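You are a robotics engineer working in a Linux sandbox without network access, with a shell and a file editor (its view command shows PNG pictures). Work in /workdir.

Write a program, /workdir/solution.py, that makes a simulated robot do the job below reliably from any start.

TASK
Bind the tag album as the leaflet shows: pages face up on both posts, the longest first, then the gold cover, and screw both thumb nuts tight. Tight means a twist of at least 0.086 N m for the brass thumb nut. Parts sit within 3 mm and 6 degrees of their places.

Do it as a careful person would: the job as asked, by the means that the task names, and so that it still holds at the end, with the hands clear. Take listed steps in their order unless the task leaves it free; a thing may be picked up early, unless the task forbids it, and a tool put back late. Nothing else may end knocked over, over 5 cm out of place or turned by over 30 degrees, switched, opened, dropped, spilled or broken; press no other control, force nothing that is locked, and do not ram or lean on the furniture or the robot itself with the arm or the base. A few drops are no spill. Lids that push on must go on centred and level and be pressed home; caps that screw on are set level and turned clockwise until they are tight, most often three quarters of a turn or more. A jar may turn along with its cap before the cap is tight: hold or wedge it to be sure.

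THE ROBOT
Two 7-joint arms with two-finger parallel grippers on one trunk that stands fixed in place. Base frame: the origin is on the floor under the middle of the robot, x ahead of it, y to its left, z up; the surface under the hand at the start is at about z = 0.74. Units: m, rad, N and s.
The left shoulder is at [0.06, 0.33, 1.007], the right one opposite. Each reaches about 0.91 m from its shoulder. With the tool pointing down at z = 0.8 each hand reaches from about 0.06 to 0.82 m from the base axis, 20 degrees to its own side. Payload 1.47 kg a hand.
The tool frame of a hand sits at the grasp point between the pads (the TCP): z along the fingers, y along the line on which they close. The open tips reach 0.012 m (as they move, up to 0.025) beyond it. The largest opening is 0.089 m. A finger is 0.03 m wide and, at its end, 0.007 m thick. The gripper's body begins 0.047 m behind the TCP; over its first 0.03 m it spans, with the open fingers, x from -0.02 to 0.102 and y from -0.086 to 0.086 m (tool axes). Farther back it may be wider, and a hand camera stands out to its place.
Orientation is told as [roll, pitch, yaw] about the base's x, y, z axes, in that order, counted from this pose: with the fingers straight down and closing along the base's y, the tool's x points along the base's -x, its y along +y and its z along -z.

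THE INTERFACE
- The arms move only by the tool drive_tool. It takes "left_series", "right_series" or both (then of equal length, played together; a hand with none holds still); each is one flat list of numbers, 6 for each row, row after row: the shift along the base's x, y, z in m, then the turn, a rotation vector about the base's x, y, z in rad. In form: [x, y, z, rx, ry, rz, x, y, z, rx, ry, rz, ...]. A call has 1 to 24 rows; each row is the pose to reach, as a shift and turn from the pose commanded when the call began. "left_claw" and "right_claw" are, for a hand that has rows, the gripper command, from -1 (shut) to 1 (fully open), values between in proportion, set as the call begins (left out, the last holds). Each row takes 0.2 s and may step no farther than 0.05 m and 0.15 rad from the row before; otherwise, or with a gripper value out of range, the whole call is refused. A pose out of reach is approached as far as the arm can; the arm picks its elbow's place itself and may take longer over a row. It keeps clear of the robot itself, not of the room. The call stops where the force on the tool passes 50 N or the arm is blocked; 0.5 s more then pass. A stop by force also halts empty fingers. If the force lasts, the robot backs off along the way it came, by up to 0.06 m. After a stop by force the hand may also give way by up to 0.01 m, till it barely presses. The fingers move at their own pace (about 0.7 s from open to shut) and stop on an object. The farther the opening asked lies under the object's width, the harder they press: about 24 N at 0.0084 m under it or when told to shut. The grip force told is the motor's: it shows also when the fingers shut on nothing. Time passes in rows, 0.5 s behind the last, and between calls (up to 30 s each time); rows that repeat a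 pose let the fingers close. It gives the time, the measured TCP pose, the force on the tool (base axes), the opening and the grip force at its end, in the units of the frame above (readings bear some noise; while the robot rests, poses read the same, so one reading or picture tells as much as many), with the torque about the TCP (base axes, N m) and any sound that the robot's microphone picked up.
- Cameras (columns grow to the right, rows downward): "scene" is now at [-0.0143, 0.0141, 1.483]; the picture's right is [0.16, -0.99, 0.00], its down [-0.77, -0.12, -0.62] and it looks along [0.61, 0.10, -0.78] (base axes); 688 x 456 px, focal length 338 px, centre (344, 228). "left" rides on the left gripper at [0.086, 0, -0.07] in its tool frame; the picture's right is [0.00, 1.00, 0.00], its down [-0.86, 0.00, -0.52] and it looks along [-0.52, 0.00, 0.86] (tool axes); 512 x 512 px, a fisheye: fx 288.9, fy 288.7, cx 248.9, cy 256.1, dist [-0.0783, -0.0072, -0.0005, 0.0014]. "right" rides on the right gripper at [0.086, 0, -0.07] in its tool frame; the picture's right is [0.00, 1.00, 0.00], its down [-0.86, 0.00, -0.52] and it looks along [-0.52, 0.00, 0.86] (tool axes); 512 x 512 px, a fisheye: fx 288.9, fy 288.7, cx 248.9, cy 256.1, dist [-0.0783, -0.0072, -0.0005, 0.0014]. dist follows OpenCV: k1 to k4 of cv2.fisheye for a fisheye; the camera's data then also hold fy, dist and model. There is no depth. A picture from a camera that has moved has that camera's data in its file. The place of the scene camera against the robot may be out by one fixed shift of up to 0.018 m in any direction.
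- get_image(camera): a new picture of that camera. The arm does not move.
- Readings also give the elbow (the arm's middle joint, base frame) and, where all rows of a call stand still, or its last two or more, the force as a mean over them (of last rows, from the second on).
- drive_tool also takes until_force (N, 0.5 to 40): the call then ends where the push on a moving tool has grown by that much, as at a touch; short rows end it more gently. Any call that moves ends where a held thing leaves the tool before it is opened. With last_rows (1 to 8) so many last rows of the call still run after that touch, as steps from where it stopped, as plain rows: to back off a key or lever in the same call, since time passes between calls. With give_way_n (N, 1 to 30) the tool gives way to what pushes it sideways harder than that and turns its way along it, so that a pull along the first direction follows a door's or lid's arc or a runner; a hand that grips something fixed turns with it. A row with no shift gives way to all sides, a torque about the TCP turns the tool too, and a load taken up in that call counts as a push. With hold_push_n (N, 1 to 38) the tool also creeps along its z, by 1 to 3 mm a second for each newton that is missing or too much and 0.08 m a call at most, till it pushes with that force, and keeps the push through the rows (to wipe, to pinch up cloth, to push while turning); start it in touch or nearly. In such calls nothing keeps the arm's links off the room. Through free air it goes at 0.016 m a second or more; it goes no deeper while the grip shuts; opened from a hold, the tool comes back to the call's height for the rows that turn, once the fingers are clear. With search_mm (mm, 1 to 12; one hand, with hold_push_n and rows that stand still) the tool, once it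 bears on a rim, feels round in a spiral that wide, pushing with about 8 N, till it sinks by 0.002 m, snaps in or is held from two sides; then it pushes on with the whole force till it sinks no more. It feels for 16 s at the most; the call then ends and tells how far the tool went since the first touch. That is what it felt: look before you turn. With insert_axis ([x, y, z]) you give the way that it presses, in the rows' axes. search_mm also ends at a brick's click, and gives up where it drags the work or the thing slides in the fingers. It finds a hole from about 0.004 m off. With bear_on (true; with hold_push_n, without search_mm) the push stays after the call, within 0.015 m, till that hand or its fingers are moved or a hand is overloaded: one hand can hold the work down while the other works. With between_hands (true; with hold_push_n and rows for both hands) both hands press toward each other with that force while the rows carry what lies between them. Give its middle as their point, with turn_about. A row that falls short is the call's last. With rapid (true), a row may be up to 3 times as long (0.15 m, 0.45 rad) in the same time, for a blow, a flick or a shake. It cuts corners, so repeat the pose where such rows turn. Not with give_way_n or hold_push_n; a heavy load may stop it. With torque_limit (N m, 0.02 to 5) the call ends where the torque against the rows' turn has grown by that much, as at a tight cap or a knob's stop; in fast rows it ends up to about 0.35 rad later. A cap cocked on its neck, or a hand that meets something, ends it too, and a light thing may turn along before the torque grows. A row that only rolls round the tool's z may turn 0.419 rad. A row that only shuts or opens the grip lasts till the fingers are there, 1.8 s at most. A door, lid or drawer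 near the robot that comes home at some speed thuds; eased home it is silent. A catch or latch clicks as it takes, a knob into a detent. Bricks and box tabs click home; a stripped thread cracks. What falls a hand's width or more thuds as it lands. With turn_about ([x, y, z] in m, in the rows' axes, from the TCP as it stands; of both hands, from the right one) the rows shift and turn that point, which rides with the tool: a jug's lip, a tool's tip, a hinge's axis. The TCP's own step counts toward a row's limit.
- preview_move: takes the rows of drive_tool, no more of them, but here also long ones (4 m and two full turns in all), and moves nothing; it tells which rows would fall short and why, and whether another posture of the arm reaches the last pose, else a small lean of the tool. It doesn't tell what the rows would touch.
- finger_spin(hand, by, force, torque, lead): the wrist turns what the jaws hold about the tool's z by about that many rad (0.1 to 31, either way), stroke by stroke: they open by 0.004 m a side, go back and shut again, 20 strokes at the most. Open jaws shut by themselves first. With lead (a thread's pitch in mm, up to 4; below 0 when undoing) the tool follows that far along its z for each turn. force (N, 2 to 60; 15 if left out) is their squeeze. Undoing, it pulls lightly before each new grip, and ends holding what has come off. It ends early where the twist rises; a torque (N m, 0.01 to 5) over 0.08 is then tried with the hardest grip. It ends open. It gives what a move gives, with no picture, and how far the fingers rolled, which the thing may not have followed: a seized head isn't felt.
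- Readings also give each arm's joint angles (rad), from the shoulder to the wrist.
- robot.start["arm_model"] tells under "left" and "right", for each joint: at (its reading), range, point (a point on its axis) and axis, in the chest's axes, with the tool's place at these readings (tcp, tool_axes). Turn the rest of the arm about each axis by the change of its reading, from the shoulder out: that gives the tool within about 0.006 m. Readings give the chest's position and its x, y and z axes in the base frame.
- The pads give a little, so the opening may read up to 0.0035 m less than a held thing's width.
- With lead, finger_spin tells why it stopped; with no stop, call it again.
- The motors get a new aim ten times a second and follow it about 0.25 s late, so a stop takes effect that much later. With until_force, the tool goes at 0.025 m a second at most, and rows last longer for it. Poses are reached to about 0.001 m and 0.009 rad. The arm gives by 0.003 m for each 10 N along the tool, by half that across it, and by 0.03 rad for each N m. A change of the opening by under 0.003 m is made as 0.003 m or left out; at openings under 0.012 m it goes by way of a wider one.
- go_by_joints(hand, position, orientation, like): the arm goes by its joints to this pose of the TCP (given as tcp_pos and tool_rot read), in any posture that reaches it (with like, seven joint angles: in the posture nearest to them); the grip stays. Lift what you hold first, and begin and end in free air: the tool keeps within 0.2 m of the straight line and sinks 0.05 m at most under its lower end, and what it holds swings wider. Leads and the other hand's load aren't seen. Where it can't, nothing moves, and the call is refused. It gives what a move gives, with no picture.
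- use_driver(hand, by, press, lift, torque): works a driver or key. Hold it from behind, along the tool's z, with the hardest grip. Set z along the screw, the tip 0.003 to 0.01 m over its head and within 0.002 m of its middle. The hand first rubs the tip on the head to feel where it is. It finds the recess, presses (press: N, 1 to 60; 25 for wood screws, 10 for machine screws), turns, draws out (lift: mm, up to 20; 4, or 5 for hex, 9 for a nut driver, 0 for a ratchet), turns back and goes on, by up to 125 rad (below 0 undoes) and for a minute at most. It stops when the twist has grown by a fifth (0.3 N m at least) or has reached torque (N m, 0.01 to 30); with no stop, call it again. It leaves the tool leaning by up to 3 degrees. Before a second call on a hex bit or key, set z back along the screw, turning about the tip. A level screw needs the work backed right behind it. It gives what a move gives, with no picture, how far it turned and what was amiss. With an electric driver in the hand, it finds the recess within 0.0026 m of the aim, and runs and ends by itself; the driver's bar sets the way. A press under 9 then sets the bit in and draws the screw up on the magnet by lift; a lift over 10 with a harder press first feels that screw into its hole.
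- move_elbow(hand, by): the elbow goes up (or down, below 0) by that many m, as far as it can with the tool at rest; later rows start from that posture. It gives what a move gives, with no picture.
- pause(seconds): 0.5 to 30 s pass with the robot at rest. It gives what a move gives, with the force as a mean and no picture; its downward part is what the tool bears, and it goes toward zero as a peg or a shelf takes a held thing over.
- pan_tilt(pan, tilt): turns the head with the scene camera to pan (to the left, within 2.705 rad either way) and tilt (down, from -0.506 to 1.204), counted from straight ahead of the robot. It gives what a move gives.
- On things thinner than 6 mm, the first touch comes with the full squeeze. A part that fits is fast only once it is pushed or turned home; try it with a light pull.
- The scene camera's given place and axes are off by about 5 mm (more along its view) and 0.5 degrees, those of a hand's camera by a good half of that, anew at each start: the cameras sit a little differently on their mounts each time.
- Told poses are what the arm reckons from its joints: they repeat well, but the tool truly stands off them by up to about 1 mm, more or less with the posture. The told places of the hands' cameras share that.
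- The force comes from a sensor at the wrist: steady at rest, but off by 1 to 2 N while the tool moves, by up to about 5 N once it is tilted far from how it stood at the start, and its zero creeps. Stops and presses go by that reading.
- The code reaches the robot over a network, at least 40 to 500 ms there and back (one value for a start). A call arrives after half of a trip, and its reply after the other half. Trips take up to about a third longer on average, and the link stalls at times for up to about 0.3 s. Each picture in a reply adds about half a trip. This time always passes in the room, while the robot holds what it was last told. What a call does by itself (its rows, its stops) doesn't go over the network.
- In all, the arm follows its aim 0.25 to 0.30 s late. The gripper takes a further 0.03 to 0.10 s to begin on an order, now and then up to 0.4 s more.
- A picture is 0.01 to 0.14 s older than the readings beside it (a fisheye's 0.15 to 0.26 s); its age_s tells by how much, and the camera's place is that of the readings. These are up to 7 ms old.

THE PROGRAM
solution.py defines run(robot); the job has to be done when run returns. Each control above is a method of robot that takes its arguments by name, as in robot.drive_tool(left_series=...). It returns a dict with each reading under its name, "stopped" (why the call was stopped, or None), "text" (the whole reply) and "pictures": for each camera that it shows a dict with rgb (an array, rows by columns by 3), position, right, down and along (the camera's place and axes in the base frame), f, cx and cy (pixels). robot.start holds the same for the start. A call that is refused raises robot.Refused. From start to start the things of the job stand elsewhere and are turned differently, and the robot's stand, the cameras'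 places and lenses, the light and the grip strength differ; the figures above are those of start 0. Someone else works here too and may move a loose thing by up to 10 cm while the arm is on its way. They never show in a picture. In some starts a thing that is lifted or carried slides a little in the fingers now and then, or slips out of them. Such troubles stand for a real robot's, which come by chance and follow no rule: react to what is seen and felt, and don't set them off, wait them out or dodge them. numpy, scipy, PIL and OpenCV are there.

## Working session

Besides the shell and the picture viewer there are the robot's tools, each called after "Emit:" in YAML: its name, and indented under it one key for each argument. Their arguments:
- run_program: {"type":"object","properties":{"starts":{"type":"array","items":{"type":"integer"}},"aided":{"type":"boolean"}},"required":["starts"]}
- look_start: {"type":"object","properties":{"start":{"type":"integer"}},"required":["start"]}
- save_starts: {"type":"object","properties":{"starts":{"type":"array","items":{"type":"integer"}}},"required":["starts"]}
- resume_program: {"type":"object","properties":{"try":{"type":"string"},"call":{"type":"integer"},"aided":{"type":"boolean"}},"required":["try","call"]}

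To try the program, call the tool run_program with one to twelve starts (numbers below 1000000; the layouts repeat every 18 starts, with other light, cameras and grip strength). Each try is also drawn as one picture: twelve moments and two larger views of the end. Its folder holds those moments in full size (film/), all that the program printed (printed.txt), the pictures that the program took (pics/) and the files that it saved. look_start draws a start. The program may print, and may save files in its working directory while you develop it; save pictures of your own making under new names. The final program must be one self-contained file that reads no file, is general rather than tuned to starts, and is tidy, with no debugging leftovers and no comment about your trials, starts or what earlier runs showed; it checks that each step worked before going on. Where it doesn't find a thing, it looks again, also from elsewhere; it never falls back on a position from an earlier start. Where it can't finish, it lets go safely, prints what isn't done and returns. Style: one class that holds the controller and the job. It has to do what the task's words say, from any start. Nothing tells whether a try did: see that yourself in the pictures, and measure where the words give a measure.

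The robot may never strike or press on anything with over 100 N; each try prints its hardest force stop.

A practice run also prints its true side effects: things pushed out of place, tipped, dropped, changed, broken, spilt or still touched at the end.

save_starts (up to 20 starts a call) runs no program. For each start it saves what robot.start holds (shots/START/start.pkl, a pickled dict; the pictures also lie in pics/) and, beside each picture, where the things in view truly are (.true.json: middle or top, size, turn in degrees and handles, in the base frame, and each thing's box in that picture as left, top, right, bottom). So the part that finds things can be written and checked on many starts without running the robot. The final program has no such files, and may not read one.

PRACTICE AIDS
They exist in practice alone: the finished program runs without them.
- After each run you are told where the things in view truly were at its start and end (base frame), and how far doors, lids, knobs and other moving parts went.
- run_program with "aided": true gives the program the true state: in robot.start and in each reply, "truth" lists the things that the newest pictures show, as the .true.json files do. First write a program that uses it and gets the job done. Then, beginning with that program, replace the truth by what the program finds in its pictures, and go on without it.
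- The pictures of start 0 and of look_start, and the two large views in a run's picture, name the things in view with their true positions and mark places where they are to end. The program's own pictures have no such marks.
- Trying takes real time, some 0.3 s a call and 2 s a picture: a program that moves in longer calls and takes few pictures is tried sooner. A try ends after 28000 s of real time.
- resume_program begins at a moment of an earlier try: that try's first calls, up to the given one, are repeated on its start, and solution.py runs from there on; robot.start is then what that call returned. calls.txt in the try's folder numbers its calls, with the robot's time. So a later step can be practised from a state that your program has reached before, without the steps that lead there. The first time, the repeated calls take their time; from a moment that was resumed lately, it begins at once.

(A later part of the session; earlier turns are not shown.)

```bash
cd /workdir && cp -r parts parts_v4 && wc -l parts/* && cat mk.sh && cat parts/p1_head.py parts/p2_motion.py
```

```text
  112 parts/p1_head.py
  166 parts/p2_motion.py
  305 parts/p3_vision.py
  407 parts/p4_job.py
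  990 total
#!/bin/sh
cat parts/p*.py dev_tail.py > solution.py && python3 -m py_compile solution.py && wc -l solution.py
"""Binds the tag album: six leaves onto the two posts, then both thumb nuts."""
from contextlib import suppress
from functools import partial
from itertools import product
from types import SimpleNamespace as Record

import cv2
import numpy as np
from numpy.linalg import inv, norm
from scipy import ndimage
from scipy.optimize import least_squares
from scipy.spatial.transform import Rotation

HANDS = ("left", "right")
OTHER = {"left": "right", "right": "left"}
SIDE = {"left": 1.0, "right": -1.0}
SHOULDER = {hand: np.array([0.06, 0.33 * SIDE[hand], 1.007]) for hand in HANDS}
WRIST_BACK, WRIST_OFFSET, ARM_STRETCH, SPIN_LIMIT, FAR = 0.247, 0.076, 0.638, 2.85, 0.68
FINGER_HALF_WIDTH, GIVE = 0.015, 0.0003
# Fingers that shut in one go ride up over a thing that they barely overlap.
CLOSING_STEPS = np.array([0.0048, 0.0015, -0.0018, -0.005])
DOWN = np.diag([-1.0, 1.0, -1.0, 1.0])
CAMERA_MOUNT = np.array([[0, -0.856, -0.517, 0.086], [1, 0, 0, 0], [0, -0.517, 0.856, -0.07], [0, 0, 0, 1]])
YAWS = np.array(sorted(np.arange(-15, 16) * 0.2, key=lambda turn: abs(turn - 0.05))) - np.pi / 2
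TRAVEL_HEIGHT, PARKING_HEIGHT, SURVEY_HEIGHT = 0.065, 0.17, 0.2
SURVEYS = [[("right", 0.55, -0.2), ("left", 0.55, 0.02), ("left", 0.55, 0.2)],
           [("left", 0.38, 0.25), ("left", 0.66, 0.25), ("left", 0.66, 0.08), ("left", 0.38, 0.05),
            ("right", 0.38, -0.15), ("right", 0.66, -0.12), ("right", 0.66, -0.36), ("right", 0.4, -0.36)]]
ATTEMPTS = 8

# The leaves in binding order. Tint is the mean (log red/green, log blue/green) against the table.
# A leaf's frame lies on its face midway between the holes, with x toward its pointed end.
LEAVES = [
    Record(name="album back", length=0.152, tint=(0.35, -0.47), spread=0.13),
    Record(name="red page", length=0.141, tint=(0.70, 0.00), spread=0.17),
    Record(name="green page", length=0.130, tint=(-0.37, -0.26), spread=0.20),
    Record(name="white page", length=0.119, tint=(0.30, -0.02), spread=0.12),
    Record(name="blue page", length=0.108, tint=(-0.18, 0.31), spread=0.18),
    Record(name="pink page", length=0.097, tint=(0.45, 0.10), spread=0.10),
    Record(name="gold cover", length=0.086, tint=(0.29, -0.76), spread=0.18),
]
WIDTH, THICK, CHAMFER, MARGIN = 0.056, 0.00245, 0.011, 0.013
POST_SIDE, POST_TOP, REST_TOP = 0.017, 0.023, 0.016

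# A nut's frame lies in the middle of its underside.
NUT_RADIUS, NUT_HEIGHT, NUT_LEAD = 0.009, 0.014, 0.001
NUT_PROFILE = ((0.0083, 0.0), (0.0083, 0.012))
STANDING = np.eye(4)
LYING = np.array([[0, 0, 1, -0.006], [0, 1, 0, 0], [-1, 0, 0, NUT_RADIUS], [0, 0, 0, 1]])
NUT_TORQUE, NUT_TURN = 0.105, 34.0
# Tipping a nut over: at this spin of the wrist, the left tool can lean far with the elbow high.
TIP_LEAN, TIP_SPIN, OFF_CENTRE = 1.1, 1.4, 0.0065
# The hand's angles against the album. The second nut's short strokes keep the fingers off the first.
STROKE_START, STROKE_END = {1: 0.0, -1: -1.0}, -2.15
NUT = Record(name="thumb nut")


def frame(position=(0, 0, 0), turn=(0, 0, 0)):
    matrix = np.eye(4)
    matrix[:3, :3] = Rotation.from_rotvec(turn).as_matrix()
    matrix[:3, 3] = position
    return matrix


def carry(matrix, points):
    return np.asarray(points) @ matrix[:3, :3].T + matrix[:3, 3]


def turn_of(matrix):
    return Rotation.from_matrix(matrix[:3, :3]).as_rotvec()


def yaw_of(matrix):
    return np.arctan2(matrix[1, 0] - matrix[0, 1], matrix[0, 0] + matrix[1, 1])


def wrap(angle):
    return (angle + np.pi) % (2 * np.pi) - np.pi


def raised(matrix, by):
    return frame((0, 0, by)) @ matrix


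def level(matrix, yaw=None):
    return frame(matrix[:3, 3], (0, 0, yaw_of(matrix) if yaw is None else yaw))


def apart(first, second):
    return norm(first[:2, 3] - second[:2, 3])


def require(condition, trouble):
    if not condition:
        raise RuntimeError(trouble)


class AlbumBinder:
    def __init__(self, robot):
        self.robot = robot
        self.state = robot.start
        self.aim = {hand: self.tool(hand) for hand in HANDS}
        self.mount = {hand: CAMERA_MOUNT for hand in HANDS}
        self.table = {hand: 0.74 for hand in HANDS}
        self.balance = {}
        self.places = {}
        self.views = []
        self.in_vain = []
        self.top = LEAVES[0]
        self.load = None
        self.fumbles = 0

    # ---------------------------------------------------------------- arms

    def tool(self, hand):
        turn = Rotation.from_euler("xyz", self.state[hand + "_tool_rot"]).as_rotvec()
        return frame(self.state[hand + "_tcp_pos"], turn) @ DOWN

    def force(self, hand):
        return np.array(self.state[hand + "_contact_force"])

    @staticmethod
    def tip_depth(opening):
        """How far the finger tips stand beyond the TCP at this opening."""
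        return np.interp(opening, (0, 0.018, 0.036, 0.056, 0.071, 0.089),
                         (0.0243, 0.0247, 0.024, 0.0215, 0.0182, 0.012))

    def grip_at(self, opening, depth, lean=0.0):
        """The tool aimed at the origin and leaning toward x, its lowest corner this deep under the origin."""
        beyond = (depth - FINGER_HALF_WIDTH * abs(np.sin(lean))) / np.cos(lean)
        return frame(turn=(0, lean, 0)) @ DOWN @ frame((0, 0, beyond - self.tip_depth(opening)))

    def on_corner(self, opening, lean):
        """The tool leaning toward x with the lower corners of its fingers on the y axis."""
        return frame(turn=(0, lean, 0)) @ DOWN @ frame((FINGER_HALF_WIDTH, 0, -self.tip_depth(opening)))

    @staticmethod
    def neutral_yaw(hand, pose):
        """The tool's yaw at this place when the wrist is in the middle of its range."""
        x, y = pose[:2, 3] - SHOULDER[hand][:2]
        return np.arctan2(y, x) - np.pi

    def spin(self, hand, pose):
        return wrap(yaw_of(pose @ DOWN) - self.neutral_yaw(hand, pose))

    def reaches(self, hand, pose):
        wrist = carry(pose, (0, 0, -WRIST_BACK)) - SHOULDER[hand]
        along = wrist @ pose[:3, 2]
        stretch = np.hypot(along, norm(wrist - along * pose[:3, 2]) - WRIST_OFFSET)
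        return 0.17 < stretch < ARM_STRETCH and abs(self.spin(hand, pose)) < SPIN_LIMIT

    @staticmethod
    def nearest_first(pose):
        return sorted(HANDS, key=lambda hand: norm(pose[:3, 3] - SHOULDER[hand]))

    def drive(self, hand, poses, opening=None, **options):
        """Runs the tool through these poses and tracks the pose commanded; gives why it stopped, if it did."""
        aim = self.aim[hand]

        def row(pose):
            return np.r_[pose[:3, 3] - aim[:3, 3], turn_of(pose @ inv(aim))]

        options[hand + "_series"] = np.ravel([row(pose) for pose in poses]).tolist()
        if opening is not None:
            options[hand + "_claw"] = float(np.clip(opening / 0.0444 - 1, -1, 1))
        self.state = self.robot.drive_tool(**options)
        stopped, way = self.state["stopped"], row(poses[-1])
        if stopped:
            weighted = way * np.repeat((1, 0.001), 3)
            way *= row(self.tool(hand)) @ weighted / max(way @ weighted, 1e-12)
            self.aim[OTHER[hand]] = self.tool(OTHER[hand])
        self.aim[hand] = frame(aim[:3, 3] + way[:3], way[3:]) @ frame(turn=turn_of(aim))
        if stopped:
            self.correct_aim(hand)
        return stopped

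    def correct_aim(self, hand):
        """Draws the pose held to be commanded toward the measured one, all the way if they are far apart."""
        gap = inv(self.aim[hand]) @ self.tool(hand)
        share = 0.25 if norm(gap[:3, 3]) < 0.0025 and norm(turn_of(gap)) < 0.03 else 1.0
        self.aim[hand] = self.aim[hand] @ frame(share * gap[:3, 3], share * turn_of(gap))

    def path(self, hand, first, last, step):
        """Poses along the straight line, turning the way that keeps the wrist in its range."""
        start, end = (self.neutral_yaw(hand, pose) + self.spin(hand, pose) for pose in (first, last))
        swing, shift = np.array([0, 0, end - start]), last[:3, 3] - first[:3, 3]
        tip = turn_of(last @ inv(frame(turn=swing) @ first))
        count = int(max(norm(shift) / step, (norm(swing) + norm(tip)) / 0.14)) + 1
        for share in np.arange(1, count + 1) / count:
            pose = frame(turn=share * tip) @ frame(turn=share * swing) @ first
            yield frame(first[:3, 3] + share * shift, turn_of(pose))

    def move(self, hand, *targets, step=0.035, opening=None, **options):
        """Goes through the targets in straight lines; with until_force it tells whether the tool touched."""
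        stops = [self.aim[hand], *targets]
        poses = [pose for pair in zip(stops, targets) for pose in self.path(hand, *pair, step)]
        for first in range(0, len(poses), 22):
            stopped = self.drive(hand, poses[first:first + 22], opening, **options)
            require(not stopped or "until_force" in options, f"the {hand} arm was stopped: {stopped}")
            if stopped:
                return True
        self.correct_aim(hand)
        return False

    def lower(self, hand, target, step=0.0015):
        return self.move(hand, target, step=step, until_force=4.0)

    def overhead_of(self, hand, pose, height=TRAVEL_HEIGHT):
        return raised(pose, max(0.0, self.table[hand] + height - pose[2, 3]))

    def way_out(self, hand, pose):
        """Up from this pose and then, if it lies far out by the leaflets, back to where the hand can turn freely."""
        over, outward = self.overhead_of(hand, pose), (pose[:3, 3] - SHOULDER[hand]) * (1, 1, 0)
        back = (FAR - norm(outward)) * (outward / norm(outward) + pose[:3, 2] * (1, 1, 0))
        return [over, frame(back) @ over] if norm(outward) > FAR else [over]

    def travel(self, hand, target, opening=None, alone=True):
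        """Goes to the target over everything on the table, with the other hand out of the way."""
        if alone:
            self.park(OTHER[hand])
        leaving, coming = self.way_out(hand, self.aim[hand]), self.way_out(hand, target)[::-1]
        if apart(self.aim[hand], target) < 0.03 and norm(turn_of(inv(self.aim[hand]) @ target)) < 0.2:
            leaving, coming = leaving[:1], coming[-1:]
        self.move(hand, *leaving, *coming, target, opening=opening)

    def parking(self, hand):
        return frame((0.4, 0.42 * SIDE[hand] - 0.03, self.table[hand] + PARKING_HEIGHT), (0, 0, -np.pi / 2)) @ DOWN

    def park(self, hand):
        if apart(self.aim[hand], self.parking(hand)) > 0.01:
            self.travel(hand, self.parking(hand), alone=False)

    def take_posture(self, hand):
        """Parks the arm with its elbow up and its wrist free to turn."""
        self.move(hand, self.overhead_of(hand, self.aim[hand], PARKING_HEIGHT))
        self.state = self.robot.go_by_joints(
            hand=hand, position=self.parking(hand)[:3, 3].tolist(), orientation=[0, 0, -np.pi / 2],
            like=[0, 0, 0, 2.3, 0, 0.8, SIDE[hand] * np.pi / 2])
        self.aim[hand] = self.tool(hand)

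    def unwind(self):
        """Gives an arm its usual posture back if it has wound itself out of it."""
        for hand in HANDS:
            joints = self.state[hand + "_joint angles"]
            if np.abs(joints[0:5:2]).max() > 1.8 or joints[5] < 0:
                with suppress(self.robot.Refused):
                    self.take_posture(hand)

    def set_fingers(self, hand, opening):
        self.drive(hand, [self.aim[hand]] * 2, opening)

    def grasp(self, hand, width, openings):
        """Shuts the fingers in these steps on a thing this wide, and notes where it can be put back."""
        self.load = Record(hand=hand, width=width, home=self.aim[hand], tries=0)
        for opening in openings:
            self.set_fingers(hand, opening)
            if opening < width and self.holding():
                return
        raise RuntimeError("the grasp missed")

    def holding(self):
        width, squeeze = (self.state[self.load.hand + name] for name in ("_width", "_grasp_force"))
        return abs(width - self.load.width) < 0.0028 and squeeze > 8

    def release(self):
        hand = self.load.hand
        self.set_fingers(hand, max(self.load.width, self.state[hand + "_width"]) + 0.008)
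        self.load = None
        self.move(hand, self.overhead_of(hand, self.aim[hand]), step=0.015)

    def put_down(self):
        """Sets whatever is in the hand down at its home, if it has one that can be reached, and lets go."""
        self.load.tries += 1
        if self.holding() and self.load.home is not None and self.load.tries <= 3:
            self.travel(self.load.hand, raised(self.load.home, 0.018))
            self.lower(self.load.hand, self.load.home)
        self.release()
```

```bash
cd /workdir && cat parts/p3_vision.py
```

```text
    # ---------------------------------------------------------------- cameras

    def look(self, hand):
        """A hand camera's picture, balanced on the table's colour, with the gripper masked out."""
        self.state = self.robot.pause(seconds=0.5)
        lens = self.robot.get_image(camera=hand)["pictures"][hand]
        rgb = lens["rgb"].astype(np.float32)
        rows, columns = np.indices(rgb.shape[:2])
        clear = (np.hypot(columns - lens["cx"], rows - lens["cy"]) < 272) & (rows < 410)
        view = Record(hand=hand, lens=lens, rgb=rgb, tool=self.tool(hand), clear=clear.astype(np.float32))
        opening = self.state[hand + "_width"]
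        for side in (-1, 1):
            for thickness, reach in ((0.009, self.tip_depth(opening) + 0.001), (0.016, 0.003), (0.05, -0.018)):
                box = [(x, side * (opening / 2 + y), z) for x in (-0.017, 0.017)
                       for y in (-0.0005, thickness) for z in (-0.045, reach)]
                self.hide(view, carry(view.tool, box))
        if hand not in self.balance:
            ground = self.overhead(view, self.table[hand])
            tints = self.tone(ground.rgb[ground.clear & (ground.rgb.min(axis=2) > 50)])[:, :2]
            cast = np.array([-0.06, 0.01])
            for window in (0.2, 0.1, 0.05):
                cast = np.median(tints[norm(tints - cast, axis=1) < window], axis=0)
            self.balance[hand] = np.exp([-cast[0], 0, -cast[1]]).astype(np.float32)
        view.rgb = cv2.GaussianBlur(rgb, (0, 0), 0.6) * self.balance[hand]
        return view

    def eye(self, view):
        return view.tool @ self.mount[view.hand]

    def project(self, view, points):
        x, y, z = np.moveaxis(carry(inv(self.eye(view)), points), -1, 0)
        lens, radius = view.lens, np.hypot(x, y) + 1e-12
        angle = np.arctan2(radius, z)
        scale = angle * np.polyval([*lens["dist"][::-1], 1], np.minimum(angle, 1.4) ** 2) / radius
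        return np.stack([lens["cx"] + lens["f"] * scale * x, lens["cy"] + lens["fy"] * scale * y], axis=-1)

    def hide(self, view, corners):
        """Masks out the convex body with these corners."""
        points = np.linspace(corners[:, None], corners[None, :], 5).reshape(-1, 3)
        hull = cv2.convexHull(np.round(self.project(view, points)).astype(np.int32))
        cv2.fillConvexPoly(view.clear, hull, 0)

    def sample(self, view, points):
        """The colours at these points of the room, and which of them are in clear view."""
        shape = points.shape[:-1]
        pixels = self.project(view, points).astype(np.float32).reshape(shape[0], -1, 2)
        rgb = cv2.remap(view.rgb, pixels, None, cv2.INTER_LINEAR)
        clear = cv2.remap(view.clear, pixels, None, cv2.INTER_LINEAR)
        return rgb.reshape(*shape, 3), clear.reshape(shape) > 0.99

    @staticmethod
    def tone(rgb):
        """Tint and (down-weighted) brightness, both logarithmic."""
        red, green, blue = np.moveaxis(np.log(rgb + 8), -1, 0)
        return np.stack([red - green, blue - green, (red + green + blue) / 6], axis=-1)

    @staticmethod
    def contrast(difference):
        """The strength of a colour step, with little weight on light and shade."""
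        return np.sqrt(norm(difference - 0.85 * difference.mean(axis=-1, keepdims=True), axis=-1))

    def overhead(self, view, height, cell=0.003):
        """The picture redrawn as a map of the level plane at this height."""
        eye = self.eye(view)
        above = eye[2, 3] - height
        count = int((1.3 * above + 0.03) / cell)
        steps = np.arange(-2 * count, 2 * count) * cell / 2
        x, y = np.meshgrid(*(eye[:2, 3] + 0.9 * above * eye[:2, 2])[:, None] + steps)
        points = np.dstack([x, y, np.full_like(x, height)])
        rgb, clear = self.sample(view, points)
        points, rgb, clear = (cv2.resize(layer, None, fx=0.5, fy=0.5, interpolation=cv2.INTER_AREA)
                              for layer in (points, rgb, clear.astype(np.float32)))
        return Record(points=points, rgb=rgb, clear=clear > 0.99, cell=cell)

    # ---------------------------------------------------------------- outlines

    @staticmethod
    def corners(leaf):
        end, half = leaf.length - MARGIN, WIDTH / 2
        return np.array([(-MARGIN, -half, 0), (end - CHAMFER, -half, 0), (end, CHAMFER - half, 0),
                         (end, half - CHAMFER, 0), (end - CHAMFER, half, 0), (-MARGIN, half, 0)])

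    @staticmethod
    def inset(leaf, points):
        """How far these points of the leaf's frame lie inside its outline."""
        side = WIDTH / 2 - np.abs(points[..., 1])
        end = leaf.length - MARGIN - points[..., 0]
        return np.minimum.reduce([side, end, points[..., 0] + MARGIN, (side + end - CHAMFER) / np.sqrt(2)])

    @staticmethod
    def from_posts(points):
        """How far these points of a leaf's frame lie from the middle of the nearer hole."""
        return np.hypot(points[..., 0], np.abs(points[..., 1]) - POST_SIDE)

    def leaf_shape(self, leaf):
        """The outline in short pieces with their outward directions, and points of the face."""
        corners, rim, outward = self.corners(leaf), [], []
        for first, last in zip(corners, np.roll(corners, -1, axis=0)):
            along = (last - first) / norm(last - first)
            count = max(1, round(norm(last - first) / 0.012))
            rim.append(np.linspace(first + 0.002 * along, last - 0.002 * along, 10 * count))
            outward.append(np.tile((along[1], -along[0], 0), (10 * count, 1)))
        face = np.mgrid[-MARGIN:leaf.length:0.0013, -WIDTH:WIDTH:0.0013, 0:1].reshape(3, -1).T
        return Record(rim=np.vstack(rim).reshape(-1, 10, 3), outward=np.vstack(outward).reshape(-1, 10, 3),
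                      face=face, depth=np.minimum(self.inset(leaf, face), self.from_posts(face) - 0.003))

    def find_edges(self, view, pose, shape, reach):
        """Where each piece of the outline truly lies, looking this far to either side of it."""
        rim, outward = carry(pose, shape.rim), shape.outward @ pose[:3, :3].T
        step = 0.4 * norm(rim - self.eye(view)[:3, 3], axis=2).mean() / view.lens["f"]
        count = int(reach / step) + 8
        offsets = np.arange(-count, count + 1) * step
        rgb, clear = self.sample(view, rim[:, :, None] + offsets[:, None] * outward[:, :, None])
        face = carry(pose, shape.face[shape.depth > reach + 0.0005])
        face_rgb, face_clear = self.sample(view, face)
        face, face_tone = face[face_clear], self.tone(face_rgb[face_clear])
        seen = np.flatnonzero(clear[:, :, count - 7:count + 8].all(axis=(1, 2)) & (len(face) > 20))
        pieces, found = [], []
        for piece in seen:
            palette = face_tone[np.argsort(norm(face - rim[piece].mean(axis=0), axis=1))[:90]]
            gaps = ((self.tone(rgb[piece])[:, :, None] - palette) ** 2).sum(axis=3)
            known = np.exp(-np.partition(gaps, 1, axis=2)[:, :, 1] / 0.12 ** 2).mean(axis=0)
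            usual = np.sort(np.exp(-gaps / 0.2 ** 2).mean(axis=2), axis=0)[-4:].mean(axis=0)
            belongs = (known + usual / max(usual.max(), 0.15)) / 2
            drop = ndimage.correlate1d(belongs, np.r_[np.ones(7), 0, -np.ones(7)] / 7, mode="nearest", origin=1)
            slope = self.contrast(ndimage.gaussian_filter1d(rgb[piece], 1.0, axis=1, order=1)).mean(axis=0)
            at = 5 + np.argmax((drop * slope)[5:-5])
            if drop[at] < 0.2:
                continue
            at += np.argmax(slope[at - 3:at + 4]) - 3
            before, peak, after = slope[at - 1:at + 2]
            shift = np.clip((after - before) / max(2 * (2 * peak - before - after), 1e-6), -0.5, 0.5)
            pieces.append(piece)
            found.append(rim[piece] + (offsets[at] + shift * step) * outward[piece])
        pixels = self.project(view, np.reshape(found, (-1, *rim.shape[1:])))
        across = (pixels[:, -1] - pixels[:, 0])[:, ::-1] * (1, -1)
        return Record(view=view, rim=shape.rim[pieces], pixels=pixels, seen=len(seen),
                      across=across / norm(across, axis=1, keepdims=True))

    def misfit(self, edges, pose):
        """The distance in pixels of each found piece from the outline at this pose."""
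        gaps = self.project(edges.view, carry(pose, edges.rim)) - edges.pixels
        return (gaps.mean(axis=1) * edges.across).sum(axis=1)

    def fit_leaf(self, view, leaf, guess, reach=0.005, rise=0.006, tilt=0.05):
        """The leaf's pose near this guess; rise and tilt tell how unsure its height and lean are."""
        shape, change = self.leaf_shape(leaf), np.zeros(6)
        middle = frame((leaf.length / 2 - MARGIN, 0, 0))
        slack = np.array([0.01, 0.01, rise, tilt, tilt, 0.2])

        def moved(by):
            return guess @ middle @ frame(*(by * slack).reshape(2, 3)) @ inv(middle)

        for span, scale in ((reach, 2.0), (0.6 * reach, 1.0), (0.0015, 0.5)):
            edges = self.find_edges(view, moved(change), shape, span)
            if len(edges.rim) < 6:
                return None
            change = least_squares(lambda by: np.r_[self.soften(self.misfit(edges, moved(by)) / scale), by],
                                   change, max_nfev=25).x
        pose = moved(change)
        rgb, clear = self.sample(view, carry(pose, shape.face[shape.depth > 0.002]))
        good = np.abs(self.misfit(edges, pose)) < 1.0
        if clear.sum() < 50 or norm(self.tone(rgb[clear].mean(axis=0))[:2] - leaf.tint) > 1.2 * leaf.spread:
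            return None
        return Record(pose=pose, edges=edges, support=good.sum(), quality=good.sum() / edges.seen,
                      spine=(good & (edges.rim[:, :, 0].max(axis=1) < 0.001 - MARGIN)).sum())

    @staticmethod
    def soften(errors):
        return np.sign(errors) * np.sqrt(np.log1p(errors ** 2))

    def spot_leaf(self, view, leaf):
        """The fits of all that looks like this leaf in the picture."""
        guesses = []
        for height in (THICK, REST_TOP + THICK):
            ground = self.overhead(view, self.table[view.hand] + height)
            tint = self.tone(cv2.GaussianBlur(ground.rgb, (0, 0), 1.1))[..., :2]
            likeness = np.exp(-0.5 * (norm(tint - leaf.tint, axis=2) / leaf.spread) ** 2)
            likeness = np.where(ground.clear, likeness, 0.35).astype(np.float32)
            patch = np.mgrid[-30:31, -30:31, 0:1][[1, 0, 2], :, :, 0].transpose(1, 2, 0) * ground.cell
            to_holes = frame((MARGIN - leaf.length / 2, 0, 0))
            yaws, scores = np.arange(0, np.pi, np.pi / 36), []
            for yaw in yaws:
                inset = self.inset(leaf, carry(inv(frame(turn=(0, 0, yaw)) @ to_holes), patch))
                inside, around = inset > 0, (inset <= 0) & (inset > -0.009)
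                scores.append(cv2.filter2D(likeness, -1, inside / inside.sum() - 0.8 * around / around.sum()))
            best = np.max(scores, axis=0)
            for row, column in np.argwhere((best == ndimage.maximum_filter(best, 15)) & (best > 0.3)):
                yaw = yaws[np.argmax([score[row, column] for score in scores])]
                guesses += [(best[row, column], frame(ground.points[row, column], (0, 0, yaw + flip)) @ to_holes)
                            for flip in (0, np.pi)]
        fits = []
        for _, guess in sorted(guesses, key=lambda entry: -entry[0])[:8]:
            fit = self.fit_leaf(view, leaf, guess, 0.007, 0.01, 0.1)
            fit = fit and self.fit_leaf(view, leaf, fit.pose, 0.004)
            if fit and fit.quality > 0.7 and fit.support >= 12 and self.lies_low(view.hand, leaf, fit.pose):
                fit.score = fit.quality ** 2 * fit.support * (1 - norm(fit.pose[:2, 2]))
                fits.append(fit)
        return fits

    def track_leaf(self, view, leaf, guess, rise, tilt):
        """The leaf's pose if it lies near this guess with its square end in view."""
        for reach in (0.004, 0.009):
            fit = self.fit_leaf(view, leaf, guess, reach, rise, tilt)
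            if fit and fit.quality > 0.75 and fit.spine >= 4:
                return fit.pose
        raise RuntimeError(f"the {leaf.name} is not where it was expected")

    def lies_low(self, hand, leaf, pose):
        heights = carry(pose, self.corners(leaf))[:, 2] - self.table[hand]
        return -0.015 < heights.min() < 0.035 and pose[2, 2] > 0.85

    def fit_mount(self, hand, leaf, views):
        """Corrects the camera's place on the hand from several views of one leaf; gives the leaf's pose."""
        sightings = (self.spot_leaf(view, leaf) for view in views)
        fits = [max(found, key=lambda fit: fit.score) for found in sightings if found]
        require(len(fits) >= len(views) - 1, f"the {leaf.name} was lost from view")
        pose = fits[0].pose
        nominal = self.mount[hand]

        def errors(change):
            self.mount[hand] = nominal @ frame(change[:3] * 0.003, change[3:6] * 0.004)
            place = pose @ frame(change[6:9] * 0.01, change[9:12] * 0.05)
            wobble = change[12:].reshape(-1, 3) * 0.0002
            gaps = [self.misfit(fit.edges, frame(shift) @ place) for fit, shift in zip(fits, wobble)]
            return np.r_[np.arcsinh(np.concatenate(gaps) / 0.4), change]

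        result = least_squares(errors, np.zeros(12 + 3 * len(fits)))
        if np.percentile(np.abs(errors(result.x)), 85) > 2:
            self.mount[hand] = nominal
            raise RuntimeError(f"the views of the {leaf.name} do not agree")
        return pose @ frame(result.x[6:9] * 0.01, result.x[9:12] * 0.05)

    # ---------------------------------------------------------------- round parts

    @staticmethod
    def brassiness(rgb, backdrop=0.0):
        """About 1 on brass, lit or shaded, and 0 on the table, the patterned pages and a backdrop this brassy."""
        yellow, blue = rgb[..., :2].min(axis=-1), rgb[..., 2]
        return np.clip(((yellow - blue) / (0.7 * yellow + 5) - backdrop) / (1 - 0.95 * backdrop), 0, 1)

    def fit_round(self, view, pose, profile, span, posture=STANDING):
        """Shifts a brass part, given as (radius, height) rings, in the pose's plane onto its outline."""
        angles = np.linspace(0, 2 * np.pi, 48, endpoint=False)
        ring = np.column_stack([np.cos(angles), np.sin(angles)])
        body = carry(posture, [(*(radius * point), height) for point in ring for radius, height in profile])
        around, _ = self.sample(view, carry(pose, [(*(0.018 * point), NUT_HEIGHT / 2) for point in ring]))
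        brass = self.brassiness(view.rgb, np.percentile(self.brassiness(around), 70))
        for reach in (span, span / 6):
            outline = body[np.argmax(self.project(view, carry(pose, body)) @ ring.T, axis=0)]
            shifts = np.mgrid[-1:1:17j, -1:1:17j, 0:1].reshape(3, -1).T * reach
            pixels = self.project(view, carry(pose, outline + shifts[:, None]))
            steps = sum(cv2.remap(brass, (pixels - gap * ring).astype(np.float32), None, cv2.INTER_LINEAR)
                        * np.sign(gap) / 2 for gap in (-3, -1.2, 1.2, 3))
            best = np.argmax(steps.mean(axis=1))
            pose = pose @ frame(shifts[best])
        return Record(pose=pose, quality=np.mean(steps[best] > 0.2), score=steps[best].mean())

    def fit_nut(self, view, guess, posture=STANDING):
        return self.fit_round(view, guess, NUT_PROFILE, 0.008, posture)

    def examine_nut(self, view, guess):
        """The fit of a loose nut, with how it rests; the axis of a lying one runs along its pose's x."""
        fit = self.fit_nut(view, level(guess, 0))
        spots = np.array([(0, 0, 0), (1, 0, 0), (-1, 0, 0), (0, 1, 0), (0, -1, 0)]) * 0.006 + (0, 0, NUT_HEIGHT)
        middle, *rim = self.sample(view, carry(fit.pose, spots))[0][:, 1]
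        fit.rests = "hole up" if middle < 0.65 * np.median(rim) else "upright"
        for yaw in np.arange(0, np.pi, 0.1) if fit.score > 0.22 else ():
            lying = self.fit_nut(view, level(fit.pose, yaw), LYING)
            if lying.score > fit.score:
                fit = Record(**vars(lying), rests="lying")
        return fit

    def brass_blobs(self, view, height, backdrop):
        """The places on the level plane at this height where something like a nut stands out."""
        ground = self.overhead(view, height + NUT_HEIGHT / 2)
        brass = self.brassiness(ground.rgb, backdrop) * ground.clear
        blob = cv2.GaussianBlur(brass, (0, 0), 1.5) - cv2.GaussianBlur(brass, (0, 0), 5)
        peaks = (blob == ndimage.maximum_filter(blob, 7)) & (blob > 0.15)
        return [frame(point - (0, 0, NUT_HEIGHT / 2)) for point in ground.points[peaks]]

    def behind(self, view, nut):
        """What this picture shows the nut in front of: a post, the cover or the table."""
        cover = self.album(view.hand, self.stack_height())
        eye, foot = carry(inv(cover), [self.eye(view)[:3, 3] - (0, 0, NUT_HEIGHT / 2), nut[:3, 3]])
        spot = foot + (eye - foot) * foot[2] / (foot[2] - eye[2])
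        return "post" if self.from_posts(spot) < 0.019 else "cover" if self.inset(self.top, spot) > 0 else "table"

    def spot_nuts(self, view):
        """The fits of all loose nuts, beside the cover or on it; places that were searched in vain count less."""
        if self.top.name not in self.places:
            return []
        guesses = {"table": self.brass_blobs(view, self.table[view.hand], 0)}
        cover = self.album(view.hand, self.stack_height())
        rgb, clear = self.sample(view, carry(cover, self.leaf_shape(self.top).face))
        if clear.mean() > 0.85:
            guesses["cover"] = self.brass_blobs(view, cover[2, 3], np.percentile(self.brassiness(rgb[clear]), 80))
        fits = []
        for ground, quality, score in (("table", 0.85, 0.54), ("cover", 0.45, 0.32)):
            for guess in guesses.get(ground, ()):
                fit = self.behind(view, guess) == ground and self.examine_nut(view, guess)
                if fit and fit.quality > quality and fit.score > score and self.behind(view, fit.pose) == ground:
                    fit.score -= sum(apart(fit.pose, place) < 0.01 for place in self.in_vain)
                    fits.append(fit)
        return fits
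```

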